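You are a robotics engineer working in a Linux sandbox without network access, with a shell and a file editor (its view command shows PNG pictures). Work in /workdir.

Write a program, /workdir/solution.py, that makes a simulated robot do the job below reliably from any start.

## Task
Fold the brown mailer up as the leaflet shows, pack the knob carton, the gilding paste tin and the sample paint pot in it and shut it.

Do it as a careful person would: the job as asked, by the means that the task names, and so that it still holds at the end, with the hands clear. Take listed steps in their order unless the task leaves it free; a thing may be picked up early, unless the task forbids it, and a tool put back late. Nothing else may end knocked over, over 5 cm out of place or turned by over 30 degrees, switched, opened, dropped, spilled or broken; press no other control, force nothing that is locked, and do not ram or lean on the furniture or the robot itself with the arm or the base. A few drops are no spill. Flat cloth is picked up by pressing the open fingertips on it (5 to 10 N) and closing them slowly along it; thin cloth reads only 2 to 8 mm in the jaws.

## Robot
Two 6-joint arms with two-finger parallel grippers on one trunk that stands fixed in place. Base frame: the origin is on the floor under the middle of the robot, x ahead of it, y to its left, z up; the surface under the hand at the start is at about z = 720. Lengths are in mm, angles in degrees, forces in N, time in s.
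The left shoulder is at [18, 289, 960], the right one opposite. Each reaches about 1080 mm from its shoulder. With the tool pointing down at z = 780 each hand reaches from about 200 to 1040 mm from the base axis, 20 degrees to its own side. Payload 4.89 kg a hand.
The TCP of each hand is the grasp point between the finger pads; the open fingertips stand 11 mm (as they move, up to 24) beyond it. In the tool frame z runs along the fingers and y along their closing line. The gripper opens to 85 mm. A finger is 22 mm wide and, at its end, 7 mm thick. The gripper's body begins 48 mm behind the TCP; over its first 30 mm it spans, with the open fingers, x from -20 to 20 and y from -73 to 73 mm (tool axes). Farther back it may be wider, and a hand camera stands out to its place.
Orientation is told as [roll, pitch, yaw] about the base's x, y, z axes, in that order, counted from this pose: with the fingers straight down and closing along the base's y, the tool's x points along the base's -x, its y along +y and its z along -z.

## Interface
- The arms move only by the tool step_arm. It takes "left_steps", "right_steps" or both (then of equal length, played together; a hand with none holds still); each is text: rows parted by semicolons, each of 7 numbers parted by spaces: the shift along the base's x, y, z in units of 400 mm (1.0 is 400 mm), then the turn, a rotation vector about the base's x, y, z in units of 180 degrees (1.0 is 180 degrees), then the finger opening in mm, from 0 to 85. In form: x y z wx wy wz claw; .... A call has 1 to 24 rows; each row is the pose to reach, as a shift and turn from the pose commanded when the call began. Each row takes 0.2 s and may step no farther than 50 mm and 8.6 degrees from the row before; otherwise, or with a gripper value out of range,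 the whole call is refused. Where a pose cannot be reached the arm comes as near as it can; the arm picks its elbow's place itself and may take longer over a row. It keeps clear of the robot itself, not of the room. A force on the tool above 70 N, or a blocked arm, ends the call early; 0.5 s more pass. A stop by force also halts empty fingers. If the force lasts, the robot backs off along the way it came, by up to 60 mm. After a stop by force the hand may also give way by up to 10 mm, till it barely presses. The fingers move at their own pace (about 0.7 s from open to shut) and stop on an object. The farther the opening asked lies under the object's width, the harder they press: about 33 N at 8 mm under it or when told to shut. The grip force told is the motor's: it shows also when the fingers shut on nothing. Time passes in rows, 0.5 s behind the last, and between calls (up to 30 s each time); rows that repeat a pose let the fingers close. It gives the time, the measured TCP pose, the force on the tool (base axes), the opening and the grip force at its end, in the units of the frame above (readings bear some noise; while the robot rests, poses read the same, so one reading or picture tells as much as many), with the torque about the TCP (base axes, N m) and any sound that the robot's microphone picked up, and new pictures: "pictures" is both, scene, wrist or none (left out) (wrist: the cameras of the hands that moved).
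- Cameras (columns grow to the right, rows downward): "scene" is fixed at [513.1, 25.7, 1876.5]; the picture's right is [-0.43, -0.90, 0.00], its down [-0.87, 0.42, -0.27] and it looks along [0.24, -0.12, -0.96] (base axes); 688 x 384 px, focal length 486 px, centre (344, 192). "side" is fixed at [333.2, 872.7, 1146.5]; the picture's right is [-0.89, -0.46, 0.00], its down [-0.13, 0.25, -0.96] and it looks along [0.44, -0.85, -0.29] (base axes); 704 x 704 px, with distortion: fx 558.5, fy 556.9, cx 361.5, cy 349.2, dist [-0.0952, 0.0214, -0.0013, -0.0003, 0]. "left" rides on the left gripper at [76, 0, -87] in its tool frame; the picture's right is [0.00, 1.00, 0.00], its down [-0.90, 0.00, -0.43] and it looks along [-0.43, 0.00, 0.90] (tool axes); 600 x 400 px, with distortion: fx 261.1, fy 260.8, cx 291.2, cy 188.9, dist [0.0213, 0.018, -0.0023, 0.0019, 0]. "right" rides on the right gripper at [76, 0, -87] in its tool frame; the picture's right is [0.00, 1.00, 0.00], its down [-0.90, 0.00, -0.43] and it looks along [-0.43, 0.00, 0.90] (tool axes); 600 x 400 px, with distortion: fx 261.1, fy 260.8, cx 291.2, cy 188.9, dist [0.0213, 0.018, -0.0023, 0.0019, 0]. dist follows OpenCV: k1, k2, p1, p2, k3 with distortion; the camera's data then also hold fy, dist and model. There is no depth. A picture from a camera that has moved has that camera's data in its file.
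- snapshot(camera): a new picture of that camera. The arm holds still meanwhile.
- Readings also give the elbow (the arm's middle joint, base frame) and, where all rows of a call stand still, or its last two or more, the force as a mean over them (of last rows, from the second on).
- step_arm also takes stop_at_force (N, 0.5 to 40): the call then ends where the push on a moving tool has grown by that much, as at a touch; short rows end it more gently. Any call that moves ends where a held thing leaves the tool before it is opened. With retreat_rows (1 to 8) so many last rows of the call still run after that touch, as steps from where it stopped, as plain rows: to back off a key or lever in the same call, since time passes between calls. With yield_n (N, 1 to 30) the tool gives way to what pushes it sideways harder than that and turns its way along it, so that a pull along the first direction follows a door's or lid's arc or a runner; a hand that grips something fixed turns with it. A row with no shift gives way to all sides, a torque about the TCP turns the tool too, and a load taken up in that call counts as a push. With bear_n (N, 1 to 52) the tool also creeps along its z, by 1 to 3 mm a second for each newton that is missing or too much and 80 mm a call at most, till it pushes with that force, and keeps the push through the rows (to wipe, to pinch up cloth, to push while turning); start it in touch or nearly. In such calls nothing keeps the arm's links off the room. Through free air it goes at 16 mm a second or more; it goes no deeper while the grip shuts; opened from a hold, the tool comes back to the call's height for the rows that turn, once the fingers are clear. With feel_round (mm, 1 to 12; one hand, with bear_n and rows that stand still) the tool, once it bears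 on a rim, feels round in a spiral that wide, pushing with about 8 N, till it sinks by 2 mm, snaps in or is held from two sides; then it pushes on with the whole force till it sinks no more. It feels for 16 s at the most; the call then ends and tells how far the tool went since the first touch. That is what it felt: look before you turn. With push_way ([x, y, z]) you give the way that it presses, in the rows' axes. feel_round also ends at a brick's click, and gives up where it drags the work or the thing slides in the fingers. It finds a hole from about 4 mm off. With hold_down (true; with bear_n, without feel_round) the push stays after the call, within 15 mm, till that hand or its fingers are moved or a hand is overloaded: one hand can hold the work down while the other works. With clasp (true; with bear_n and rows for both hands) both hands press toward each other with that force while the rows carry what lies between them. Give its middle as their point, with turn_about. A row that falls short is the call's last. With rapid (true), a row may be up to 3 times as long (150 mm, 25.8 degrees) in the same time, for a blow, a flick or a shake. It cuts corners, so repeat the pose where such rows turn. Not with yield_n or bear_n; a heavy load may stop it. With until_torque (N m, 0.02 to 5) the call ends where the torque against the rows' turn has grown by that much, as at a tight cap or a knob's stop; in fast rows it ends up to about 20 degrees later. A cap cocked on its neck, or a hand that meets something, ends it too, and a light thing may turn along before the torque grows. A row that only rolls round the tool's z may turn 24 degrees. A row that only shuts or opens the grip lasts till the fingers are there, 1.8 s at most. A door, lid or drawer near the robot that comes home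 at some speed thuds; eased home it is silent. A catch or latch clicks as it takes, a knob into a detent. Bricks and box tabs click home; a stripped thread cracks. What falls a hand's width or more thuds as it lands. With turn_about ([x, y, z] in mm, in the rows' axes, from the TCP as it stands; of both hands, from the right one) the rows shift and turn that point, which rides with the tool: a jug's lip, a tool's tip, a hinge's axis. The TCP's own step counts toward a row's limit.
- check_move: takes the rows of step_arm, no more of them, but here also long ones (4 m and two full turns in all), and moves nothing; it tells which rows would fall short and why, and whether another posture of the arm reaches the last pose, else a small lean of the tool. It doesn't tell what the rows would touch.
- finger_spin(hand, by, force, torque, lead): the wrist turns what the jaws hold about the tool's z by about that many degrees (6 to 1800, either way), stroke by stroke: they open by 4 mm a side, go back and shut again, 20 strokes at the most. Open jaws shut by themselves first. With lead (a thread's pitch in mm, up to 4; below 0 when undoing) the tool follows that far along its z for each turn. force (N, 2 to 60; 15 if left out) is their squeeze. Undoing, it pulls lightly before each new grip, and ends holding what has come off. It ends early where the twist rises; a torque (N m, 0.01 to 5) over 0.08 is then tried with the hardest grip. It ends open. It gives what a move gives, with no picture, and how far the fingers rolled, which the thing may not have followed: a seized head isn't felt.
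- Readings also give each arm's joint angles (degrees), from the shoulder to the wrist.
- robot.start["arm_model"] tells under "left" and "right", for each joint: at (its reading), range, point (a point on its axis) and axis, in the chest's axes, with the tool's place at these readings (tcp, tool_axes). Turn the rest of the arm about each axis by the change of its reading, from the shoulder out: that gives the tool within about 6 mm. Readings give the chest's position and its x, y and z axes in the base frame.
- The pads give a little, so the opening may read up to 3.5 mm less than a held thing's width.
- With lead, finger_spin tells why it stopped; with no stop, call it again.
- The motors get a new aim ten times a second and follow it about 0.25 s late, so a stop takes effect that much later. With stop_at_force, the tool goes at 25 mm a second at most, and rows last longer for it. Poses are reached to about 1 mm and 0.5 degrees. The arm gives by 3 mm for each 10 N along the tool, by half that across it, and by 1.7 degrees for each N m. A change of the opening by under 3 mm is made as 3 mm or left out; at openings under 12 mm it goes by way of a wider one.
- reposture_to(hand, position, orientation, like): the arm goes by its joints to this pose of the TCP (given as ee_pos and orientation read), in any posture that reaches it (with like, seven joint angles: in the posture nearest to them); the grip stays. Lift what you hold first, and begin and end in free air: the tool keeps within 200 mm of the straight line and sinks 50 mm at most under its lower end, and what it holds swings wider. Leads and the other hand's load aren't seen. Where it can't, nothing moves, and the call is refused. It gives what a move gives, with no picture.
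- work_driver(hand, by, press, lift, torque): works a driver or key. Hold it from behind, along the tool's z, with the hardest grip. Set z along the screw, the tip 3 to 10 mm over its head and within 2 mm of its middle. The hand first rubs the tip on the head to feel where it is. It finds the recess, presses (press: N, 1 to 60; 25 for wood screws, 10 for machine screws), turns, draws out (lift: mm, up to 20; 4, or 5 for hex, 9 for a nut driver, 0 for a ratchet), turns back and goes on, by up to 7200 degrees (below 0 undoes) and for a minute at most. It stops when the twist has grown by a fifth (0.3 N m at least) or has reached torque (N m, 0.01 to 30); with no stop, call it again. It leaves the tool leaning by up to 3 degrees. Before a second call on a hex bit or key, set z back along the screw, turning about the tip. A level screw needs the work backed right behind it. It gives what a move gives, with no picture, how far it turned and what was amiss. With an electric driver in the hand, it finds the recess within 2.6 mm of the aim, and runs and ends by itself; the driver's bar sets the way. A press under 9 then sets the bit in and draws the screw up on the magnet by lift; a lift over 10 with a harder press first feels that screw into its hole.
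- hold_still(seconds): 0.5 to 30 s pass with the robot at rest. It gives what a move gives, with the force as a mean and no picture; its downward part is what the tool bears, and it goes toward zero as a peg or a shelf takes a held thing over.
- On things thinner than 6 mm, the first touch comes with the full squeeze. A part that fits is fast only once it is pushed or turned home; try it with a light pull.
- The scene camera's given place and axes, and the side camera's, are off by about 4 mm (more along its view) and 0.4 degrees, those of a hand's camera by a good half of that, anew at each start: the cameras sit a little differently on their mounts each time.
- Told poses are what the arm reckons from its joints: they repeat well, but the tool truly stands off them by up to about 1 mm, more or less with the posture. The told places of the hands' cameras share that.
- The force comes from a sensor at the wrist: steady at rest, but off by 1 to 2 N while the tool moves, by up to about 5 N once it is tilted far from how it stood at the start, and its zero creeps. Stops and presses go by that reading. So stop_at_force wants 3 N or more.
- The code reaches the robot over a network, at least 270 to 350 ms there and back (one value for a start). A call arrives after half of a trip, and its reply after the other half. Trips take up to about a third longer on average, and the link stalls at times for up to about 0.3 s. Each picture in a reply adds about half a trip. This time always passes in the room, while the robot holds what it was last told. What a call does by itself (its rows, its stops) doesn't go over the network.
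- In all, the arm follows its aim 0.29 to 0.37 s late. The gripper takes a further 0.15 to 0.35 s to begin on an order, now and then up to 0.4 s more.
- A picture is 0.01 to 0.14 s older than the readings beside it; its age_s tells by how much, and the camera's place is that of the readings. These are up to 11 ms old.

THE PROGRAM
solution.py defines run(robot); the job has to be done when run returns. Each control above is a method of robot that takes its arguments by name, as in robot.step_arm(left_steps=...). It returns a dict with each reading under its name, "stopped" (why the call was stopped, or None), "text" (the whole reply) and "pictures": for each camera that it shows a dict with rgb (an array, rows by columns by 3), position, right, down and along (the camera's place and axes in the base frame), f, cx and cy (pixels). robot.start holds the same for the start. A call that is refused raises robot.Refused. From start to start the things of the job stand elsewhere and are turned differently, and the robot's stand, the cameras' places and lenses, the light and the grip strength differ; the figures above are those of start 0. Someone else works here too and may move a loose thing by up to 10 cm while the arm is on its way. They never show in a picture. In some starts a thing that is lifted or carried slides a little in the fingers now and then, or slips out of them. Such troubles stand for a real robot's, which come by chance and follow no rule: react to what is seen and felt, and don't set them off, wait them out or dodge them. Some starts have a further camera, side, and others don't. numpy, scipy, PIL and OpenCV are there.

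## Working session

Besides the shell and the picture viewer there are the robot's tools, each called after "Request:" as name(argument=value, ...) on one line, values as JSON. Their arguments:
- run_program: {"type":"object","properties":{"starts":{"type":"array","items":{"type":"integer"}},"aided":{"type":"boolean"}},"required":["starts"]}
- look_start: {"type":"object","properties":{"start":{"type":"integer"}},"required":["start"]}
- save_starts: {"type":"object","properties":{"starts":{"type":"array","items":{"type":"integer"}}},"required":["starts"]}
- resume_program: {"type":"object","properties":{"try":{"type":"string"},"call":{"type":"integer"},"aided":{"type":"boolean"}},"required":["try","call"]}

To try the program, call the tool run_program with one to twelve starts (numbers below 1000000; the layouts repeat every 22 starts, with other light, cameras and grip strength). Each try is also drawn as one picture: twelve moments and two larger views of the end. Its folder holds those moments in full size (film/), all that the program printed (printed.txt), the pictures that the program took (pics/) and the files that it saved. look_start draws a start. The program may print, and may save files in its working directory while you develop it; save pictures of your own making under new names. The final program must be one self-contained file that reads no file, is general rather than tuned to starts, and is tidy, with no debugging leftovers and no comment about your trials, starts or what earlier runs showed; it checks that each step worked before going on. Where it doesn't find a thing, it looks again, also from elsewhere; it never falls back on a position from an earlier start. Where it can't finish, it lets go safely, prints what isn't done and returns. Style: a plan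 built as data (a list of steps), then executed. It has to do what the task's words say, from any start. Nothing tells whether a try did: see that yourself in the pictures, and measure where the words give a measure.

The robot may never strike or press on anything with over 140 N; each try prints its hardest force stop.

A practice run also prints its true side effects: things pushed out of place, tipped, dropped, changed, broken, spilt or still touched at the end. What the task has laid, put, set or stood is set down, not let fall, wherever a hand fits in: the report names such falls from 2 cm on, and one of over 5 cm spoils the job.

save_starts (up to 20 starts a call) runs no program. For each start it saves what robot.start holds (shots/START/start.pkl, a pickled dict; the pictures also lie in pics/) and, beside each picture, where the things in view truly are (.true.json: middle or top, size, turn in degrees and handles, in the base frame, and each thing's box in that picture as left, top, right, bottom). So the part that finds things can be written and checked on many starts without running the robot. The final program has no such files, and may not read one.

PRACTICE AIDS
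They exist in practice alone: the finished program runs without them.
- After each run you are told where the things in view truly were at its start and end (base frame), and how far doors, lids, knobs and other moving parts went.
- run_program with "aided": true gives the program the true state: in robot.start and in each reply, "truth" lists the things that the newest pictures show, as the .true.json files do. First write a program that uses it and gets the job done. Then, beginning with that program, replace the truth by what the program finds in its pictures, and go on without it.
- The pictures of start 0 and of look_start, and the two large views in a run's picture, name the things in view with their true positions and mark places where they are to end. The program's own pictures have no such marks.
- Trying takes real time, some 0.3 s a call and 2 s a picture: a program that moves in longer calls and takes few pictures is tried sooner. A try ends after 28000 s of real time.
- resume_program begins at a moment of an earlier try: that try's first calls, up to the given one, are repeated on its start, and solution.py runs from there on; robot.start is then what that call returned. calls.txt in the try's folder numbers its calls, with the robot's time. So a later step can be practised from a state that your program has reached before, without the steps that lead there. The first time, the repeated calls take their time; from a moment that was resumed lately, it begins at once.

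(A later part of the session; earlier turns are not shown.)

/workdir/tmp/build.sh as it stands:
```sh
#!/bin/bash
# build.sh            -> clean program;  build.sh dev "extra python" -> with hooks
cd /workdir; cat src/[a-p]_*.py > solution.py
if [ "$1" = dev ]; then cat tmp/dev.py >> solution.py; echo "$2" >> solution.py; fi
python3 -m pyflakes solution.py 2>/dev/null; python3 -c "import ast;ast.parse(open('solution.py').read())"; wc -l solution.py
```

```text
truly, at the end (base frame, mm): brown mailer middle [519.0, -7.0, 721.0], turned -90.0 degrees; knob carton middle [511.0, 25.0, 737.0], turned -90.0 degrees; brown mailer inside top [523.0, -7.0, 723.0], turned -90.0 degrees; gilding paste tin middle [545.0, -34.0, 733.0], turned -90.0 degrees; sample paint pot middle [496.0, -39.0, 740.0], turned -114.0 degrees; brown mailer left wall top middle [519.0, 83.0, 779.0], turned to 91.6 degrees (shut 90.0, open 0.0); brown mailer right wall top middle [519.0, -97.0, 779.0], turned to 92.2 degrees (shut 90.0, open 0.0); brown mailer left outer wall middle [519.0, 86.0, 751.0], turned to 89.5 degrees (shut 90.0, open 0.0); brown mailer left front ear middle [487.0, 83.0, 749.0], turned to 89.5 degrees (shut 90.0, open 0.0); brown mailer right outer wall middle [519.0, -101.0, 751.0], turned to 89.5 degrees (shut 90.0, open 0.0); brown mailer right front ear middle [487.0, -97.0, 749.0], turned to 89.5 degrees (shut 90.0, open 0.0); brown mailer left inner wall middle [519.0, 79.0, 751.0], turned to 87.7 degrees (shut 90.0, open 0.0); brown mailer right inner wall middle [519.0, -94.0, 751.0], turned to 87.1 degrees (shut 90.0, open 0.0); brown mailer left lid wing middle [520.0, 70.0, 756.0], turned to 103.2 degrees (shut 90.0, open 0.0); brown mailer left back ear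 middle [550.0, 83.0, 749.0], turned to 89.5 degrees (shut 90.0, open 0.0); brown mailer right lid wing middle [520.0, -85.0, 756.0], turned to 101.8 degrees (shut 90.0, open 0.0)
truly, parts that move: brown mailer right front ear turns from 90 (shut) to 0 (open) degrees: -0 at the start, -0 to 164.9 on the way, 89.5 at the end; brown mailer right wall top turns from 90 (shut) to 0 (open) degrees: 0 at the start, -1.7 to 93.9 on the way, 92.2 at the end; brown mailer right outer wall turns from 90 (shut) to 0 (open) degrees: -0 at the start, -0 to 93.4 on the way, 89.5 at the end; brown mailer right inner wall turns from 90 (shut) to 0 (open) degrees: 0 at the start, 0 to 107.9 on the way, 87.1 at the end; brown mailer front wall turns from 90 (shut) to 0 (open) degrees: 0 at the start, 0 to 131.7 on the way, 89.3 at the end; brown mailer right back ear turns from 90 (shut) to 0 (open) degrees: 0 at the start, -0.4 to 162.1 on the way, 89.5 at the end; brown mailer left front ear turns from 90 (shut) to 0 (open) degrees: -0 at the start, -0 to 162.9 on the way, 89.5 at the end; brown mailer back wall turns from 90 (shut) to 0 (open) degrees: -0 at the start, -0 to 92.3 on the way, 91 at the end
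lay the blank square
fold the front wall up
start the back wall's crease
fold the back wall up
fold the right ears in
fold the left ears in
raise the right flap
raise the left flap
roll the left wall in
roll the right wall in
pack the knob carton
pack the gilding paste tin
pack the sample paint pot
fold the lid's wings and tuck
shut the lid
The mailer is folded, packed and shut.

start 153: the program ran to its end; ended at 848 s after 313 calls; force stops 1, the hardest at 70 N; side effects: none; picture: runs/092_start153/film.png
truly, at the start (base frame, mm): brown mailer middle [765.0, -80.0, 721.0], turned -143.0 degrees; knob carton middle [721.0, -390.0, 743.0], turned -144.0 degrees; brown mailer inside top [768.0, -83.0, 723.0], turned -143.0 degrees; gilding paste tin middle [771.0, -459.0, 739.0], turned -144.0 degrees; sample paint pot middle [821.0, -528.0, 745.0], turned -144.0 degrees; brown mailer front wall middle [715.0, -12.0, 721.0], turned to 0.0 degrees (shut 90.0, open 0.0); brown mailer right front ear middle [623.0, -81.0, 721.0], turned to -0.0 degrees (shut 90.0, open 0.0); brown mailer left front ear middle [808.0, 56.0, 721.0], turned to -0.0 degrees (shut 90.0, open 0.0); order board middle [771.0, -459.0, 724.0], turned -144.0 degrees; brown mailer right outer wall middle [667.0, -153.0, 721.0], turned to -0.0 degrees (shut 90.0, open 0.0); brown mailer right wall top middle [641.0, -172.0, 721.0], turned to 0.0 degrees (shut 90.0, open 0.0); brown mailer left outer wall middle [864.0, -7.0, 721.0], turned to -0.0 degrees (shut 90.0, open 0.0); brown mailer right inner wall middle [615.0, -191.0, 721.0], turned to 0.0 degrees (shut 90.0, open 0.0); brown mailer left wall top middle [890.0, 12.0, 721.0], turned to 0.0 degrees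 (shut 90.0, open 0.0); brown mailer back wall middle [816.0, -149.0, 721.0], turned to -0.0 degrees (shut 90.0, open 0.0); brown mailer left inner wall middle [916.0, 31.0, 721.0], turned to 0.0 degrees (shut 90.0, open 0.0)
truly, at the end (base frame, mm): brown mailer middle [549.0, -28.0, 721.0], turned -83.0 degrees; knob carton middle [536.0, 3.0, 737.0], turned -82.0 degrees; brown mailer inside top [553.0, -27.0, 723.0], turned -83.0 degrees; gilding paste tin middle [579.0, -51.0, 733.0], turned -81.0 degrees; sample paint pot middle [529.0, -62.0, 740.0], turned -145.0 degrees; brown mailer left wall top middle [537.0, 62.0, 780.0], turned to 90.4 degrees (shut 90.0, open 0.0); brown mailer right wall top middle [561.0, -117.0, 779.0], turned to 92.1 degrees (shut 90.0, open 0.0); brown mailer left outer wall middle [537.0, 65.0, 751.0], turned to 89.5 degrees (shut 90.0, open 0.0); brown mailer left front ear middle [506.0, 57.0, 749.0], turned to 89.5 degrees (shut 90.0, open 0.0); brown mailer right outer wall middle [561.0, -121.0, 751.0], turned to 89.5 degrees (shut 90.0, open 0.0); brown mailer right front ear middle [529.0, -121.0, 749.0], turned to 89.5 degrees (shut 90.0, open 0.0); brown mailer left inner wall middle [538.0, 58.0, 751.0], turned to 88.9 degrees (shut 90.0, open 0.0); brown mailer right inner wall middle [560.0, -114.0, 751.0], turned to 87.2 degrees (shut 90.0, open 0.0); brown mailer left lid wing middle [540.0, 49.0, 756.0], turned to 103.3 degrees (shut 90.0, open 0.0); brown mailer left back ear middle [568.0, 66.0, 749.0], turned to 89.5 degrees (shut 90.0, open 0.0); brown mailer right lid wing middle [560.0, -106.0, 756.0], turned to 98.4 degrees (shut 90.0, open 0.0)
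truly, parts that move: brown mailer front wall turns from 90 (shut) to 0 (open) degrees: 0 at the start, 0 to 132.7 on the way, 89.3 at the end; brown mailer right front ear turns from 90 (shut) to 0 (open) degrees: -0 at the start, -0 to 164.8 on the way, 89.5 at the end; brown mailer left front ear turns from 90 (shut) to 0 (open) degrees: -0 at the start, -0 to 162.7 on the way, 89.5 at the end; brown mailer right outer wall turns from 90 (shut) to 0 (open) degrees: -0 at the start, -0 to 92.7 on the way, 89.5 at the end; brown mailer right wall top turns from 90 (shut) to 0 (open) degrees: 0 at the start, -0.9 to 94.3 on the way, 92.1 at the end; brown mailer left outer wall turns from 90 (shut) to 0 (open) degrees: -0 at the start, -0.1 to 91.2 on the way, 89.5 at the end; brown mailer right inner wall turns from 90 (shut) to 0 (open) degrees: 0 at the start, 0 to 108.8 on the way, 87.2 at the end; brown mailer left wall top turns from 90 (shut) to 0 (open) degrees: 0 at the start, -0.3 to 91.9 on the way, 90.4 at the end
lay the blank square
fold the front wall up
start the back wall's crease
fold the back wall up
fold the right ears in
fold the left ears in
raise the right flap
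raise the left flap
roll the left wall in
  setback: a hand was stopped: stopped in row 22 (left hand): the force on the tool passed its limit at 70 N (the readings are from after the stop); the commanded pose is now the measured one
  check failed: not folded far enough: left outer wall, front wall, back wall
roll the left wall in
roll the right wall in
pack the knob carton
pack the gilding paste tin
pack the sample paint pot
fold the lid's wings and tuck
shut the lid
The mailer is folded, packed and shut.

start 154: the program ran to its end; ended at 763 s after 286 calls; force stops 0; side effects: none; picture: runs/092_start154/film.png
truly, at the start (base frame, mm): brown mailer middle [739.0, -103.0, 721.0], turned -107.0 degrees; knob carton middle [803.0, -414.0, 743.0], turned 97.0 degrees; brown mailer inside top [743.0, -104.0, 723.0], turned -107.0 degrees; gilding paste tin middle [719.0, -425.0, 739.0], turned 97.0 degrees; sample paint pot middle [635.0, -436.0, 745.0], turned 97.0 degrees; brown mailer front wall middle [658.0, -78.0, 721.0], turned to 0.0 degrees (shut 90.0, open 0.0); brown mailer left front ear middle [693.0, 32.0, 721.0], turned to -0.0 degrees (shut 90.0, open 0.0); order board middle [719.0, -425.0, 724.0], turned 97.0 degrees; brown mailer right front ear middle [624.0, -187.0, 721.0], turned to -0.0 degrees (shut 90.0, open 0.0); brown mailer left outer wall middle [776.0, 14.0, 721.0], turned to -0.0 degrees (shut 90.0, open 0.0); brown mailer right inner wall middle [683.0, -281.0, 721.0], turned to 0.0 degrees (shut 90.0, open 0.0); brown mailer left wall top middle [785.0, 45.0, 721.0], turned to 0.0 degrees (shut 90.0, open 0.0); brown mailer left inner wall middle [795.0, 75.0, 721.0], turned to 0.0 degrees (shut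 90.0, open 0.0); brown mailer right wall top middle [692.0, -251.0, 721.0], turned to 0.0 degrees (shut 90.0, open 0.0); brown mailer right outer wall middle [702.0, -220.0, 721.0], turned to -0.0 degrees (shut 90.0, open 0.0); brown mailer back wall middle [821.0, -129.0, 721.0], turned to -0.0 degrees (shut 90.0, open 0.0)
truly, at the end (base frame, mm): brown mailer middle [551.0, -4.0, 721.0], turned -90.0 degrees; knob carton middle [540.0, 29.0, 737.0], turned 90.0 degrees; brown mailer inside top [555.0, -4.0, 723.0], turned -90.0 degrees; gilding paste tin middle [574.0, -32.0, 733.0], turned 91.0 degrees; sample paint pot middle [527.0, -36.0, 740.0], turned 97.0 degrees; brown mailer left wall top middle [551.0, 86.0, 780.0], turned to 84.6 degrees (shut 90.0, open 0.0); brown mailer right wall top middle [551.0, -94.0, 779.0], turned to 92.3 degrees (shut 90.0, open 0.0); brown mailer left outer wall middle [551.0, 90.0, 751.0], turned to 89.5 degrees (shut 90.0, open 0.0); brown mailer left front ear middle [519.0, 86.0, 749.0], turned to 89.5 degrees (shut 90.0, open 0.0); brown mailer left inner wall middle [551.0, 82.0, 752.0], turned to 94.7 degrees (shut 90.0, open 0.0); brown mailer right outer wall middle [551.0, -98.0, 751.0], turned to 89.5 degrees (shut 90.0, open 0.0); brown mailer right front ear middle [519.0, -94.0, 749.0], turned to 89.5 degrees (shut 90.0, open 0.0); brown mailer left lid wing middle [551.0, 73.0, 756.0], turned to 103.3 degrees (shut 90.0, open 0.0); brown mailer left back ear middle [582.0, 86.0, 749.0], turned to 89.5 degrees (shut 90.0, open 0.0); brown mailer right inner wall middle [551.0, -90.0, 751.0], turned to 87.0 degrees (shut 90.0, open 0.0); brown mailer right lid wing middle [551.0, -82.0, 756.0], turned to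 101.7 degrees (shut 90.0, open 0.0)
truly, parts that move: brown mailer front wall turns from 90 (shut) to 0 (open) degrees: 0 at the start, 0 to 132.9 on the way, 89.3 at the end; brown mailer left front ear turns from 90 (shut) to 0 (open) degrees: -0 at the start, -0 to 164.7 on the way, 89.5 at the end; brown mailer right front ear turns from 90 (shut) to 0 (open) degrees: -0 at the start, -0 to 163.6 on the way, 89.5 at the end; brown mailer left outer wall turns from 90 (shut) to 0 (open) degrees: -0 at the start, -0.1 to 93.4 on the way, 89.5 at the end; brown mailer right inner wall turns from 90 (shut) to 0 (open) degrees: 0 at the start, 0 to 110.4 on the way, 87 at the end; brown mailer left wall top turns from 90 (shut) to 0 (open) degrees: 0 at the start, -1.5 to 90.6 on the way, 84.6 at the end; brown mailer left inner wall turns from 90 (shut) to 0 (open) degrees: 0 at the start, 0 to 108.6 on the way, 94.7 at the end; brown mailer right wall top turns from 90 (shut) to 0 (open) degrees: 0 at the start, -0.8 to 94 on the way, 92.3 at the end
lay the blank square
fold the front wall up
start the back wall's crease
fold the back wall up
fold the right ears in
fold the left ears in
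raise the right flap
raise the left flap
roll the left wall in
roll the right wall in
pack the knob carton
pack the gilding paste tin
pack the sample paint pot
fold the lid's wings and tuck
shut the lid
The mailer is folded, packed and shut.
```

View /workdir/runs/092_start153/film.png

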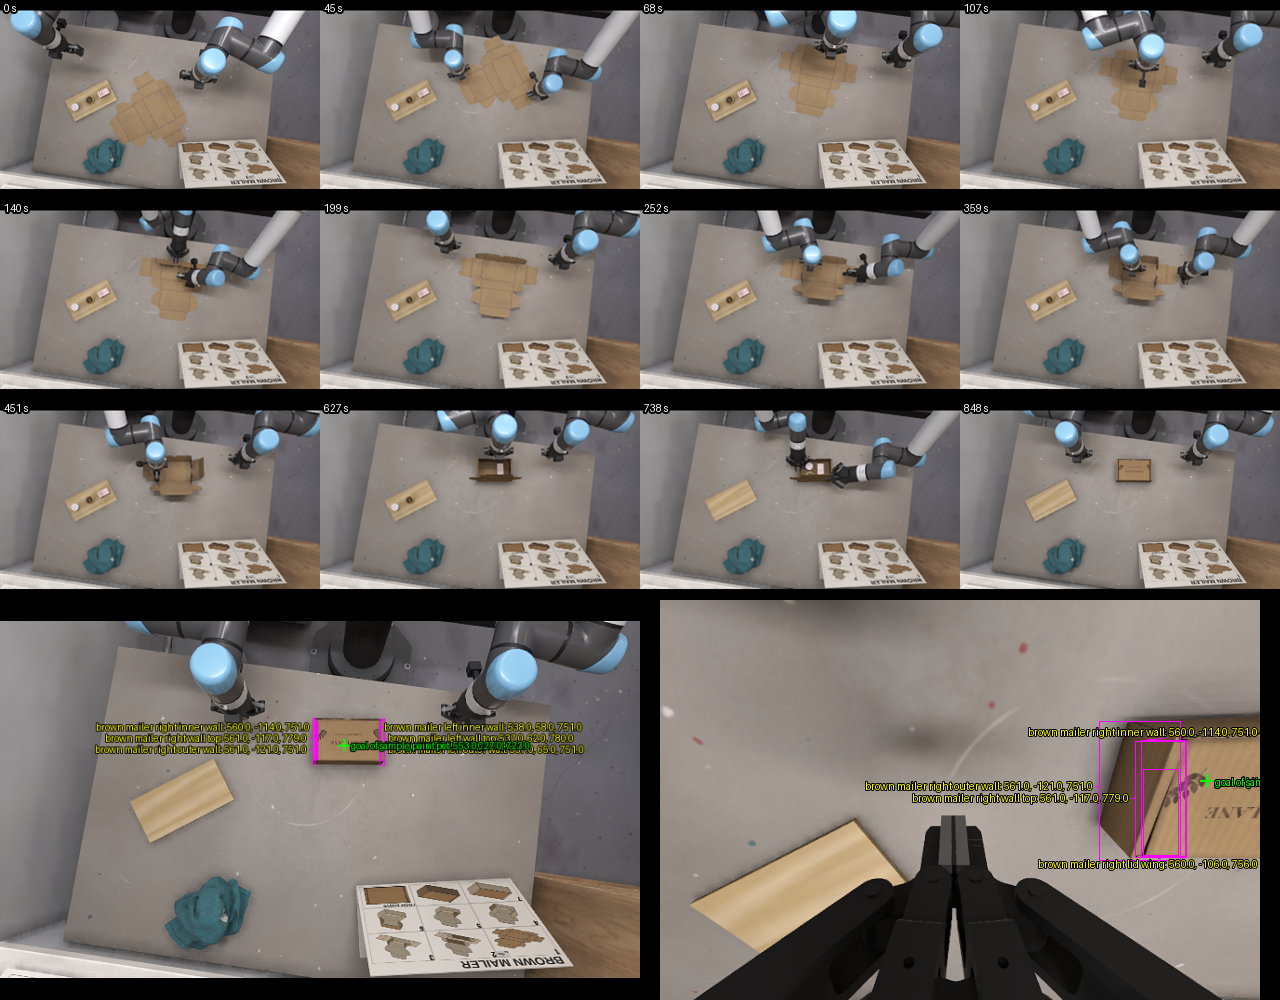

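```bash
cd /workdir; ls runs/092_start153 runs/092_start153/film; ls runs/092_start153/pics | wc -l; ls runs/092_start153/pics | grep png | tr '\n' ' '; sed -n 135,185p runs/092_start153/calls.txt | cut -c1-160
```

```text
runs/092_start153:
calls.txt
film
film.png
pics
printed.txt
solution.py

runs/092_start153/film:
00_0s.png
01_45s.png
02_68s.png
03_107s.png
04_140s.png
05_199s.png
06_252s.png
07_359s.png
08_451s.png
09_627s.png
10_738s.png
11_848s.png
70
000_left.png 000_right.png 000_scene.png 000_side.png 004_right.png 019_right.png 033_right.png 034_scene.png 043_right.png 055_right.png 057_right.png 060_right.png 062_right.png 084_right.png 102_right.png 116_right.png 132_right.png 148_right.png 168_right.png 188_right.png 205_right.png 234_right.png 260_right.png 263_right.png 266_right.png 279_right.png 282_right.png 284_right.png 297_right.png 300_right.png 302_right.png 315_right.png 342_right.png 346_right.png 362_right.png 135 348.7 s step_arm
136 351.5 s step_arm
137 353.3 s step_arm
138 355.3 s step_arm
139 358.9 s step_arm
140 360.8 s step_arm
141 363.0 s step_arm
142 364.7 s step_arm
143 370.1 s step_arm
144 371.7 s step_arm
145 376.6 s step_arm
146 379.8 s step_arm
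147 385.6 s step_arm
148 389.5 s step_arm
149 391.7 s step_arm
150 395.5 s step_arm
151 397.9 s step_arm
152 398.3 s snapshot
153 401.5 s step_arm
154 405.1 s step_arm
155 411.0 s step_arm
156 414.8 s step_arm
157 418.8 s step_arm
158 422.2 s step_arm
159 427.4 s step_arm
160 428.9 s step_arm
161 430.5 s step_arm
162 432.3 s step_arm
163 434.4 s step_arm
164 436.3 s step_arm
165 441.1 s step_arm
166 443.5 s step_arm
167 443.9 s snapshot
168 446.9 s step_arm
169 450.8 s step_arm
170 456.6 s step_arm
171 459.6 s step_arm
172 463.7 s step_arm
173 467.2 s step_arm
174 473.0 s step_arm
175 477.0 s step_arm
176 479.3 s step_arm
177 484.3 s step_arm
178 486.4 s step_arm
179 491.6 s step_arm
180 494.1 s step_arm
181 495.3 s step_arm
182 497.7 s step_arm
183 499.4 s step_arm
184 501.2 s step_arm
185 503.4 s step_arm
```

```bash
cd /workdir; python3 - <<'E'
from PIL import Image
ims=[Image.open(f'runs/092_start153/pics/{n}_right.png') for n in ('168','188','205','234')]
o=Image.new('RGB',(1200,800))
for i,im in enumerate(ims): o.paste(im,((i%2)*600,(i//2)*400))
o.save('tmp/m153.png')
E
sed -n 168,215p runs/092_start153/calls.txt | tr '\n' ';' | cut -c1-1500; grep -c . runs/092_start153/calls.txt; grep snapshot runs/092_start153/calls.txt | tr '\n' ';'
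```

```text
168 446.9 s step_arm;169 450.8 s step_arm;170 456.6 s step_arm;171 459.6 s step_arm;172 463.7 s step_arm;173 467.2 s step_arm;174 473.0 s step_arm;175 477.0 s step_arm;176 479.3 s step_arm;177 484.3 s step_arm;178 486.4 s step_arm;179 491.6 s step_arm;180 494.1 s step_arm;181 495.3 s step_arm;182 497.7 s step_arm;183 499.4 s step_arm;184 501.2 s step_arm;185 503.4 s step_arm;186 505.8 s step_arm;187 507.7 s step_arm;188 509.1 s step_arm;189 510.2 s step_arm;190 512.4 s step_arm;191 517.0 s step_arm;192 519.4 s step_arm;193 519.8 s snapshot;194 522.8 s step_arm;195 525.3 s step_arm;196 527.1 s step_arm;197 529.1 s step_arm;198 533.2 s step_arm;199 536.8 s step_arm;200 542.7 s step_arm;201 546.7 s step_arm;202 549.0 s step_arm;203 553.5 s step_arm;204 558.7 s step_arm;205 560.8 s step_arm;206 562.0 s step_arm;207 564.5 s step_arm;208 566.2 s step_arm;209 568.0 s step_arm;210 570.2 s step_arm;211 572.4 s step_arm;212 574.2 s step_arm;213 576.1 s step_arm;214 578.2 s step_arm;215 581.5 s step_arm;
313
3 7.1 s snapshot;14 41.6 s snapshot;24 67.9 s snapshot;25 68.5 s snapshot;32 81.3 s snapshot;41 99.5 s snapshot;43 101.3 s snapshot;45 107.5 s snapshot;47 111.5 s snapshot;64 156.0 s snapshot;78 196.7 s snapshot;89 226.4 s snapshot;103 261.9 s snapshot;117 296.9 s snapshot;134 345.8 s snapshot;152 398.3 s snapshot;167 443.9 s snapshot;193 519.8 s snapshot;217 584.3 s snapshot;220 590.7 s snapshot;222 594.6 s snapshot;234 627.3 s snapshot;237 633.8 s snapshot;239 636.7 s snapshot;251 669.0 s snapshot;254 676.0 s snapshot;256 679.1 s snapshot;268 711.9 s snapshot;293 793.2 s snapshot;297 800.2 s snapshot;312 845.5 s snapshot;
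```

View /workdir/tmp/m153.png

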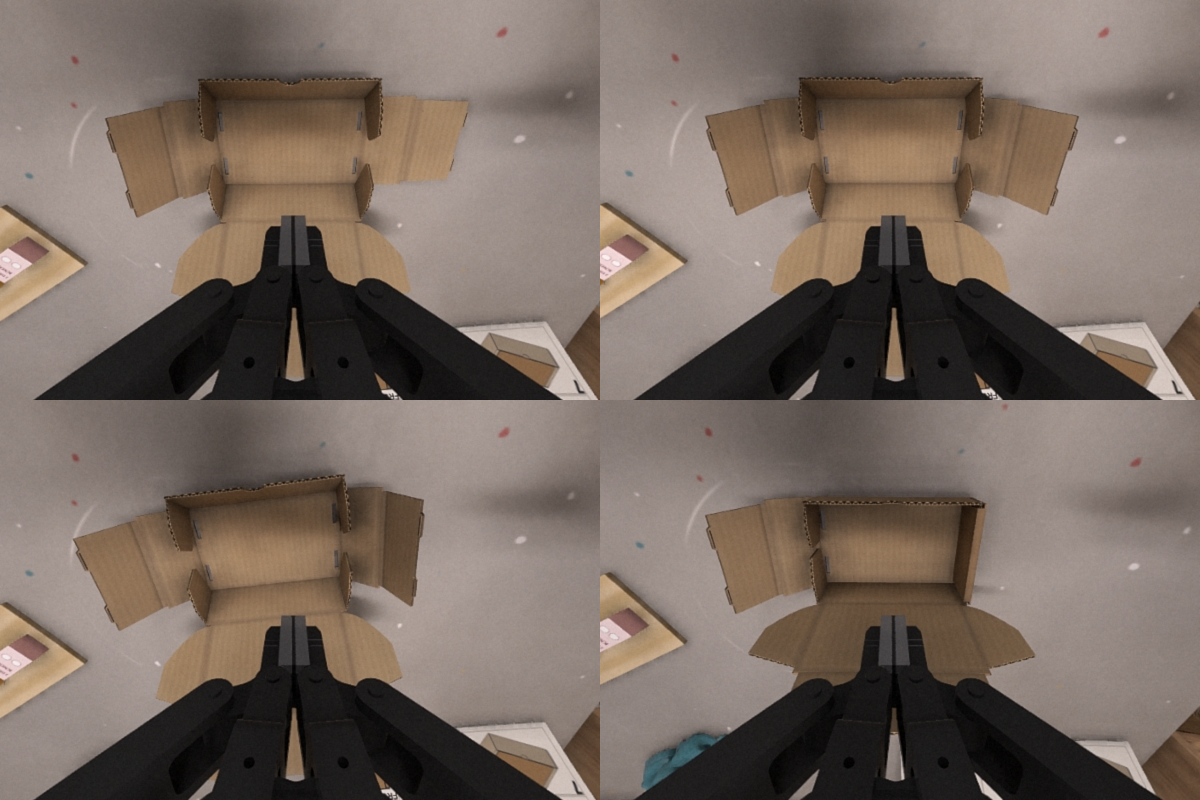

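```bash
cd /workdir; cat tmp/dev.py | cut -c1-220 | head -90; tmp/build.sh dev "TRIES=4; LAST=9"
```

```text
# ======== development hooks ========
import time as _time, pickle as _pickle
_T0 = _time.time(); np.set_printoptions(suppress=True)
def _log(*a):
    with open('log.txt', 'a') as f: _print(*a, file=f)
_print = print
def print(*a, **k):
    _print(*a, **k); _log('##', *a)
def _abbr(n): return ''.join(w[0] for w in n.split())
_PIV={'back wall':(0,56.5),'front wall':(0,-56.5),'left outer wall':(-93.3,0),'right outer wall':(93.3,0),'brown mailer':(0,0)}
def _truth(reply): return {t['name'].replace('brown mailer ', ''): t for t in reply.get('truth') or []}
def _true_frame(T):
    A=np.array([_PIV[n] for n in _PIV if n in T]); B=np.array([T[n].get('pivot',T[n]['centre'])[:2] for n in _PIV if n in T])
    if len(A)==0: return None
    a=A-A.mean(0); q=B-B.mean(0)
    yaw=np.degrees(np.arctan2((a[:,0]*q[:,1]-a[:,1]*q[:,0]).sum(),(a*q).sum()))
    if len(A)<3:
        if 'brown mailer' not in T: return None
        yaw=T['brown mailer']['yaw']
    c=B.mean(0)-turn(UP,yaw)[:2,:2]@A.mean(0)
    return Mailer(*c,yaw,{('tuck' if n=='tuck flap' else n.replace('lid wing','wing')):t['now'] for n,t in T.items() if 'now' in t})
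def _folds(m): return " ".join("%s=%.0f"%(_abbr(n),a) if n not in ("front wall","back wall") else "%s=%.1f"%(_abbr(n),a) for n,a in m.folds.items() if abs(a)>1.5)
def _ears(T,m):
    o=''
    for n,t in T.items():
        if n.endswith(' ear') and t['now']>70:
            u,v,z=m.local(np.array(t['centre'])); o+=' %s%s:%.0f'%(n[0].upper(),n.split()[1][0].upper(),90-1.0*(np.degrees(np.arctan2(z-1.5,56.5-abs(v)))-47.2))
    return o
class _Spy:
    def __init__(s, robot): s.r=robot; s.start=robot.start; s.Refused=robot.Refused; s.n=0; s.shot=robot.start; s.time=0
    def snapshot(s, camera):
        s.n+=1; r=s.r.snapshot(camera=camera); _log(s.n,'snapshot',camera)
        if camera=='right': s.shot=r
        return r
    def hold_still(s, **k): s.n+=1; return s.r.hold_still(**k)
    def step_arm(s, **k):
        s.n+=1; L=s.r.step_arm(**k); F=_JOB.arms.frame; s.time=L['time']; o=[]
        for h in ('left','right'):
            if h+'_steps' in k: o.append('%s %s F%s w%.1f/%.0f'%(h[0],np.round(F.local(np.array(L[h+'_ee_pos'])),1),np.round(np.array(L[h+'_contact_force'])@F.axes),L[h+'_gripper_width'],L[h+'_grasp_force']))
        m=_true_frame(_truth(L))
        extra=[l[:170] for l in L['text'].split('\n') if l and not any(l.startswith(x) for x in('time','left_','right_','chest','left j','right j','stops so','stopped in'))]
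        _log(s.n,'t%.0f/%.0f'%(L['time'],_time.time()-_T0),*o,(L['stopped'] or '').replace('the force on the tool','F').replace('stopped in ','').replace(' hand','')[:44],*extra,'' if m is None else '| %s %.1f %s'%(np.ro
        return L
def _compare(tag, job):
    e=job.mailer; m=_true_frame(_truth(job.arms.robot.shot))
    _log('   LOOK',tag,'c%d'%job.arms.robot.n,np.round(e.origin[:2],1),round(e.yaw,1),'share %.2f'%_SHARE[0],_folds(e))
    if m is not None: _log('   TRUE err',np.round(m.local(e.origin)[:2],1),round(wrap(e.yaw-m.yaw),2),_folds(m))
    _pickle.dump((e.origin,e.yaw,e.folds,job.mount),open('state_%03d.pkl'%job.arms.robot.n,'wb'))
_SHARE=[0]
_fit=fit_mailer
def fit_mailer(*a,**k):
    r=_fit(*a,**k); _SHARE[0]=r[2]; return r
_look=Job.look
def _look2(job,*a,**k):
    try: return _look(job,*a,**k)
    finally: _compare('look',job)
Job.look=_look2
_top=find_top
def find_top(view,top,floor,middle,radius,pitch,taken=()):
    s=_top(view,top,floor,middle,radius,pitch,taken); n=[g.name for g in GOODS if top in [l.top for l in g.lies]]; t=_truth(_JOB.arms.robot.shot).get(n[0]) if n else None
    _log("   TOP",n,tuple(top)[:3],'floor',floor,'r',radius,'%.2f'%s.score,np.round(s.place),'az %.0f'%s.azimuth,'' if t is None else 'err %s true z %.0f yaw %.0f'%(np.round(s.place[:2]-t['centre'][:2]),t['centre'][2],t[
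_find=find_blank
def find_blank(job):
    v=_find(job); _compare('find',job); _log('   CLOTH',cloth_on(job.mailer,v)); return v
_init=Job.__init__
def _init2(job,robot):
    global _JOB; _JOB=job; _init(job,robot)
    if RESUME and robot.start['time']>1:
        key=min(RESUME,key=lambda t:abs(t-robot.start['time'])); robot.n,o,yaw,folds,mount=RESUME[key]; job.mailer=job.arms.frame=Mailer(o[0],o[1],yaw,folds); job.mount=np.array(mount)
        for side in HAND: job.arms.aims[side]=job.arms.aims[side]._replace(opening=0)
Job.__init__=_init2
_carry=carry_out
def carry_out(job,step):
    _log('STEP',step.title,'after call',job.arms.robot.n)
    _carry(job,step)
    if step.check is calibrate: _compare('calib',job); _log('   mount',np.round(job.mount,2))
_run=run
def run(robot):
    PLAN[:]=PLAN[FIRST:LAST] if robot.start['time']>1 or not RESUME else PLAN[:LAST0]
    spy=_Spy(robot); _run(spy); AFTER(_JOB); _print('sim %.0f real %.0f calls %d'%(spy.time,_time.time()-_T0,spy.n))
RESUME=None; FIRST=0; LAST=None; LAST0=None
def AFTER(job): pass
1511 solution.py
```

Request:
run_program(starts=[153], aided=true)

```text
start 153: the program ran to its end; ended at 458 s after 169 calls; force stops 0; side effects: none; picture: runs/093_start153/film.png
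truly, at the start (base frame, mm): brown mailer middle [765.0, -80.0, 721.0], turned -143.0 degrees; knob carton middle [721.0, -390.0, 743.0], turned -144.0 degrees; brown mailer inside top [768.0, -83.0, 723.0], turned -143.0 degrees; gilding paste tin middle [771.0, -459.0, 739.0], turned -144.0 degrees; sample paint pot middle [821.0, -528.0, 745.0], turned -144.0 degrees; brown mailer front wall middle [715.0, -12.0, 721.0], turned to 0.0 degrees (shut 90.0, open 0.0); brown mailer right front ear middle [623.0, -81.0, 721.0], turned to -0.0 degrees (shut 90.0, open 0.0); brown mailer left front ear middle [808.0, 56.0, 721.0], turned to -0.0 degrees (shut 90.0, open 0.0); order board middle [771.0, -459.0, 724.0], turned -144.0 degrees; brown mailer right outer wall middle [667.0, -153.0, 721.0], turned to -0.0 degrees (shut 90.0, open 0.0); brown mailer right wall top middle [641.0, -172.0, 721.0], turned to 0.0 degrees (shut 90.0, open 0.0); brown mailer left outer wall middle [864.0, -7.0, 721.0], turned to -0.0 degrees (shut 90.0, open 0.0); brown mailer right inner wall middle [615.0, -191.0, 721.0], turned to 0.0 degrees (shut 90.0, open 0.0); brown mailer left wall top middle [890.0, 12.0, 721.0], turned to 0.0 degrees (shut 90.0, open 0.0); brown mailer back wall middle [816.0, -149.0, 721.0], turned to -0.0 degrees (shut 90.0, open 0.0); brown mailer left inner wall middle [916.0, 31.0, 721.0], turned to 0.0 degrees (shut 90.0, open 0.0)
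truly, at the end (base frame, mm): brown mailer middle [539.0, 3.0, 721.0], turned -91.0 degrees; knob carton middle [721.0, -390.0, 743.0], turned -144.0 degrees; brown mailer inside top [543.0, 3.0, 723.0], turned -91.0 degrees; gilding paste tin middle [771.0, -459.0, 739.0], turned -144.0 degrees; sample paint pot middle [821.0, -528.0, 745.0], turned -144.0 degrees; brown mailer right inner wall middle [536.0, -148.0, 793.0], turned to 20.5 degrees (shut 90.0, open 0.0); brown mailer right wall top middle [536.0, -134.0, 765.0], turned to 0.1 degrees (shut 90.0, open 0.0); brown mailer right lid wing middle [600.0, -101.0, 835.0], turned to -0.9 degrees (shut 90.0, open 0.0); brown mailer left lid wing middle [605.0, 105.0, 835.0], turned to -1.4 degrees (shut 90.0, open 0.0); brown mailer left wall top middle [541.0, 93.0, 780.0], turned to 88.5 degrees (shut 90.0, open 0.0); brown mailer right outer wall middle [537.0, -111.0, 742.0], turned to 44.6 degrees (shut 90.0, open 0.0); brown mailer right front ear middle [504.0, -88.0, 750.0], turned to 85.4 degrees (shut 90.0, open 0.0); brown mailer left front ear middle [508.0, 94.0, 750.0], turned to 89.5 degrees (shut 90.0, open 0.0); brown mailer left outer wall middle [541.0, 97.0, 751.0], turned to 89.5 degrees (shut 90.0, open 0.0); brown mailer left inner wall middle [541.0, 89.0, 751.0], turned to 90.7 degrees (shut 90.0, open 0.0); brown mailer right back ear middle [570.0, -89.0, 750.0], turned to 87.4 degrees (shut 90.0, open 0.0)
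truly, parts that move: brown mailer front wall turns from 90 (shut) to 0 (open) degrees: 0 at the start, 0 to 131.7 on the way, 87.8 at the end; brown mailer right front ear turns from 90 (shut) to 0 (open) degrees: -0 at the start, -0 to 165.1 on the way, 85.4 at the end; brown mailer left front ear turns from 90 (shut) to 0 (open) degrees: -0 at the start, -0 to 163.1 on the way, 89.5 at the end; brown mailer right outer wall turns from 90 (shut) to 0 (open) degrees: -0 at the start, -0 to 94 on the way, 44.6 at the end; brown mailer right wall top turns from 90 (shut) to 0 (open) degrees: 0 at the start, -2.1 to 4.9 on the way, 0.1 at the end; brown mailer left outer wall turns from 90 (shut) to 0 (open) degrees: -0 at the start, -0.1 to 90.7 on the way, 89.5 at the end; brown mailer right inner wall turns from 90 (shut) to 0 (open) degrees: 0 at the start, 0 to 52.8 on the way, 20.5 at the end; brown mailer left wall top turns from 90 (shut) to 0 (open) degrees: 0 at the start, -0.1 to 89.8 on the way, 88.5 at the end
lay the blank square
fold the front wall up
start the back wall's crease
fold the back wall up
fold the right ears in
fold the left ears in
raise the right flap
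raise the left flap
roll the left wall in
The mailer is folded, packed and shut.
sim 458 real 1222 calls 169
```

```bash
cd /workdir; awk '/STEP roll the left/{f=1} f' runs/093_start153/log.txt | cut -c1-230 | head -24; echo; grep -B3 "STEP roll the left" runs/093_start153/log.txt | cut -c1-200; echo; for d in runs/07[5-9]_start*; do [ -f $d/log.txt ] && awk '/STEP roll the left/{f=1;n=0} f&&/^[0-9]+ t/{n++; if(n>=5&&n<=8) printf "%s | ", substr($0,1,62); if(n==8){print ""; exit}}' $d/log.txt; done | cut -c1-260 | head -24
```

```text
STEP roll the left wall in after call 143
## roll the left wall in
144 t386/1091 r [94.9  0.2 81. ] F[ 0.  1. -0.] w85.2/0  | [ 0.6 -0.8] -0.1 fw=64.9 bw=57.2 liw=17 rfe=85 rbe=87 row=46 riw=20 RF:64 RB:57
145 t392/1101 r [87.6  1.1 68.6] F[2. 1. 7.] w25.2/0  | [ 0.6 -0.8] -0.1 fw=92.4 bw=90.4 liw=17 rfe=94 rbe=98 row=46 riw=20 RB:90 RF:91
146 t395/1108 r [86.7  1.5 60.6] F[ 1.  0. 25.] w28.3/4  | [ 0.6 -0.8] -0.1 fw=92.5 bw=92.4 l=-3 liw=17 rfe=93 rbe=97 row=46 riw=20 RB:92 RF:91
147 t400/1116 l [-220.7   -0.7   34.9] F[-2. -0. -0.] w0.0/21  | [ 0.6 -0.8] -0.1 fw=92.4 bw=92.4 low=43 liw=17 rfe=93 rbe=97 row=46 riw=20 RB:92 RF:91
148 t403/1123 l [-118.1   -3.2   67.3] F[-4.  1. -0.] w0.0/16  | [ 0.6 -0.9] -0.1 lfe=89 lbe=89 low=87 liw=17 rfe=93 rbe=97 row=46 riw=20 RB:92 RF:91 LF:90 LB:91
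149 t409/1137 l [-73.8  -4.9  88.8] F[-2.  0.  5.] w0.0/16  | [ 1.  -0.5] -0.1 lfe=90 lbe=90 low=90 lwt=64 liw=30 lw=-3 rfe=94 rbe=98 row=46 riw=20 RB:91 RF:91 LF:92 LB:91
150 t413/1145 l [-159.6   -5.2  100.5] F[-1.  1. -0.] w0.0/21  | [ 1.  -0.5] -0.1 lfe=90 low=50 lwt=32 liw=20 rfe=94 rbe=98 row=46 riw=20 RB:91 RF:91 LF:92
151 t415/1150 l [-184.4   -7.8   59.4] F[-2.  0. -1.] w47.5/0  | [ 0.9 -0.6] -0.1 bw=91.7 lfe=90 low=50 lwt=32 liw=20 rfe=94 rbe=98 row=46 riw=20 RB:91 RF:91 LF:92
152 t419/1159 l [-79.6  -6.8  73.8] F[-1. -2.  4.] w48.5/1  | [ 1.  -0.5] -0.1 lfe=90 lbe=90 low=89 lwt=60 liw=40 rfe=94 rbe=98 row=46 riw=20 RB:91 RF:91 LF:92 LB:91
153 t421/1162 r [87.5  0.1 67.7] F[1. 1. 4.] w22.8/0  | [ 1.  -0.5] -0.1 lfe=90 lbe=90 low=90 lwt=62 liw=40 rfe=93 rbe=97 row=46 riw=20 RB:85 LF:86 RF:84 LB:85
154 t427/1172 l [-84.5  -5.6  38.5] F[-1.  1.  0.] w21.6/11 row 21 (right): the held thing left the tool | [ 0.3 -0.6] -0.1 lfe=89 lbe=89 low=89 lwt=85 liw=80 rfe=92 rbe=96 row=45 riw=20 LF:84 LB:83 RB:85 RF:84
155 t428/1174 l [-84.5  -5.5  38.5] F[4. 1. 6.] w21.6/12  | [ 0.3 -0.6] -0.1 lfe=89 lbe=89 low=89 lwt=85 liw=81 rfe=92 rbe=96 row=45 riw=20 LF:83 LB:83 RB:83 RF:82
156 t430/1179 l [-89.3  -5.6  38.6] F[2. 0. 6.] w9.1/25  | [ 1.  -1.2] -0.4 lfe=90 lbe=90 low=90 lwt=71 liw=109 rfe=91 rbe=95 row=45 riw=20 LF:82 LB:84 RB:83 RF:83
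157 t431/1181 l [-89.3  -5.6  38.6] F[2. 0. 6.] w9.1/26  | [ 1.  -1.2] -0.4 lfe=90 lbe=90 low=90 lwt=72 liw=108 rfe=91 rbe=95 row=45 riw=20 LF:82 LB:84 RB:83 RF:83
158 t433/1187 l [-88.9  -5.7  34.9] F[-1. -5. 36.] w9.1/26  heard: click, click | [ 1.  -1.2] -0.4 lfe=90 lbe=90 low=90 lwt=83 liw=98 rfe=91 rbe=95 row=45 riw=20 LF:85 LB:86 RB:85 RF:86
159 t435/1191 l [-88.9  -5.9  34.7] F[-0.  0. -0.] w9.1/26  | [ 1.  -1.2] -0.4 lfe=90 lbe=90 low=90 lwt=84 liw=97 rfe=91 rbe=95 row=45 riw=20 LF:85 LB:86 RB:85 RF:86
160 t437/1194 l [-88.5  -5.7  34.8] F[1. 1. 0.] w40.3/0  | [ 1.6 -0.9] -0.1 lfe=90 lbe=90 low=90 lwt=83 liw=96 rfe=91 rbe=95 row=45 riw=20 LF:87 LB:85 RB:86 RF:87
161 t439/1198 l [-89.9  -4.7  92.9] F[0. 0. 0.] w0.0/19  | [ 1.6 -0.9] -0.1 lfe=90 lbe=90 low=90 lwt=83 liw=96 rfe=91 rbe=95 row=45 riw=20 RB:87 RF:87 LF:87 LB:86
162 t441/1202 l [-88.7  -4.8  86.1] F[-1. -5. 30.] w0.0/16  | [ 1.6 -0.9] -0.1 lfe=90 lbe=90 low=90 lwt=90 liw=91 rfe=91 rbe=95 row=45 riw=20 RB:87 RF:87 LF:87 LB:86
163 t443/1205 l [-89.1 -14.8 122.2] F[ 0.  0. -0.] w0.0/20  | [ 1.6 -0.9] -0.1 lfe=90 low=90 lwt=88 liw=91 rfe=91 rbe=95 row=45 riw=20 RB:87 RF:87 LF:87
164 t445/1208 r [87.5 -0.2 77.6] F[ 1.  1. -1.] w20.9/0  | [ 1.7 -1.2] -0.4 lfe=90 low=90 lwt=88 liw=91 rfe=85 rbe=87 row=45 riw=20 RB:87 RF:87 LF:87
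165 t447/1210 r [ 87.7 -12.3 147.2] F[ 1.  0. -1.] w20.9/0  | [ 1.8 -1. ] -0.2 lfe=90 lbe=90 low=90 lwt=88 liw=91 rfe=85 riw=20 LF:87 LB:86 RF:86

143 t382/1087 r [260.8 -39.2 169.8] F[-0.  0. -0.] w0.0/21  | [ 1.  -0.6] -0.1 lfe=84 lbe=85 low=44 liw=17 rfe=85 rbe=87 row=46 riw=20 RF:64 LF:64 RB:57 LB:57
   LOOK look c143 [540.2   4.6] -90.8 share 0.87 fw=65.4 bw=58.3 lfe=94 lbe=88 low=43 lwt=10 liw=10 rfe=92 rbe=90 row=44 rwt=11 riw=11
   TRUE err [-0.8  1. ] 0.28 fw=64.9 lfe=84 lbe=85 low=44 liw=17 riw=20
STEP roll the left wall in after call 143

143 t382/721 l [-118.5   -3.8   67.2] F[-4.  0. -0.] w0.0/14   | 144 t388/736 l [-73.9  -5.6  88.9] F[-2.  2.  5.] w0.0/19  | [ | 145 t393/748 l [-160.1   -4.9   99.9] F[ 1.  0. -0.] w0.0/20   | 146 t395/754 l [-185.3   -7.7   58.9] F[-1. -0. -1.] w48.4/0   | 
152 t396/786 l [-117.6   -4.1   66.2] F[-1.  3. -3.] w0.0/32   | 153 t402/803 l [-73.1  -6.   89. ] F[-4.  1.  6.] w0.0/32  | [ | 154 t406/814 l [-159.3   -5.8  100.1] F[ 1.  2. -2.] w0.0/34   | 155 t408/820 l [-183.9   -8.4   59.6] F[ 2.  3. -3.] w48.3/0   | 
154 t397/741 l [-118.1   -3.3   66.8] F[-4.  1. -1.] w0.0/14   | 155 t403/756 l [-73.5  -5.5  88.8] F[-3. -0.  6.] w0.0/15  | [ | 156 t408/768 l [-159.7   -5.    99.8] F[ 0. -0. -1.] w0.0/18   | 157 t410/774 l [-184.5   -7.7   59.4] F[-1.  1. -1.] w48.5/0   | 
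151 t407/1596 l [-117.8   -3.8   66.8] F[-3. -0.  1.] w0.0/20  | 152 t413/1609 l [-74.1  -5.4  88.5] F[-3. -0.  6.] w0.0/24  |  | 153 t417/1618 l [-159.9   -6.   100.8] F[ 1. -1.  1.] w0.0/24  | 154 t419/1623 l [-184.6   -8.3   59.9] F[ 1. -1.  2.] w48.4/0  | 
136 t370/732 l [-118.6   -3.7   66.7] F[-6. -2.  3.] w0.0/32   | 137 t376/748 l [-73.5  -5.3  88.5] F[-4. -1.  7.] w0.0/32  | [ | 138 t380/759 l [-160.1   -5.8  100.5] F[-0. -2.  2.] w0.0/34   | 139 t382/764 l [-184.6   -8.5   59.1] F[-1. -2.  3.] w48.5/0   | 
141 t384/1486 l [-118.1   -3.6   67.3] F[-2.  1. -3.] w0.0/14  | 142 t390/1504 l [-74.3  -6.3  88.8] F[-4. -0.  6.] w0.0/18  |  | 143 t394/1516 l [-160.3   -4.7  100. ] F[ 1.  0. -3.] w0.0/19  | 144 t397/1523 l [-184.3   -7.6   59.2] F[ 2. -0. -5.] w47.6/0  | 
181 t478/130 l [-79.1  -6.9  71. ] F[-1.  0. -0.] w48.5/0  | [ | 182 t481/136 r [86.9  0.8 67.5] F[0. 2. 3.] w22.8/0 row 5 (rig | 183 t482/138 r [87.8 -0.7 66.3] F[-1.  2.  5.] w23.2/0  | [-2. | 184 t487/150 l [-86.1  -5.7  34.9] F[0. 0. 0.] w17.3/0  | [0.9 | 
```

```bash
cd /workdir; tmp/build.sh; cmp solution.py tmp/solution_092.py && echo same; cmp solution.py runs/092_start145/solution.py && echo same-as-run; grep -n -i "truth\|open(\|pickle\|_log\|debug" solution.py
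```

```text
1426 solution.py
same
same-as-run
```

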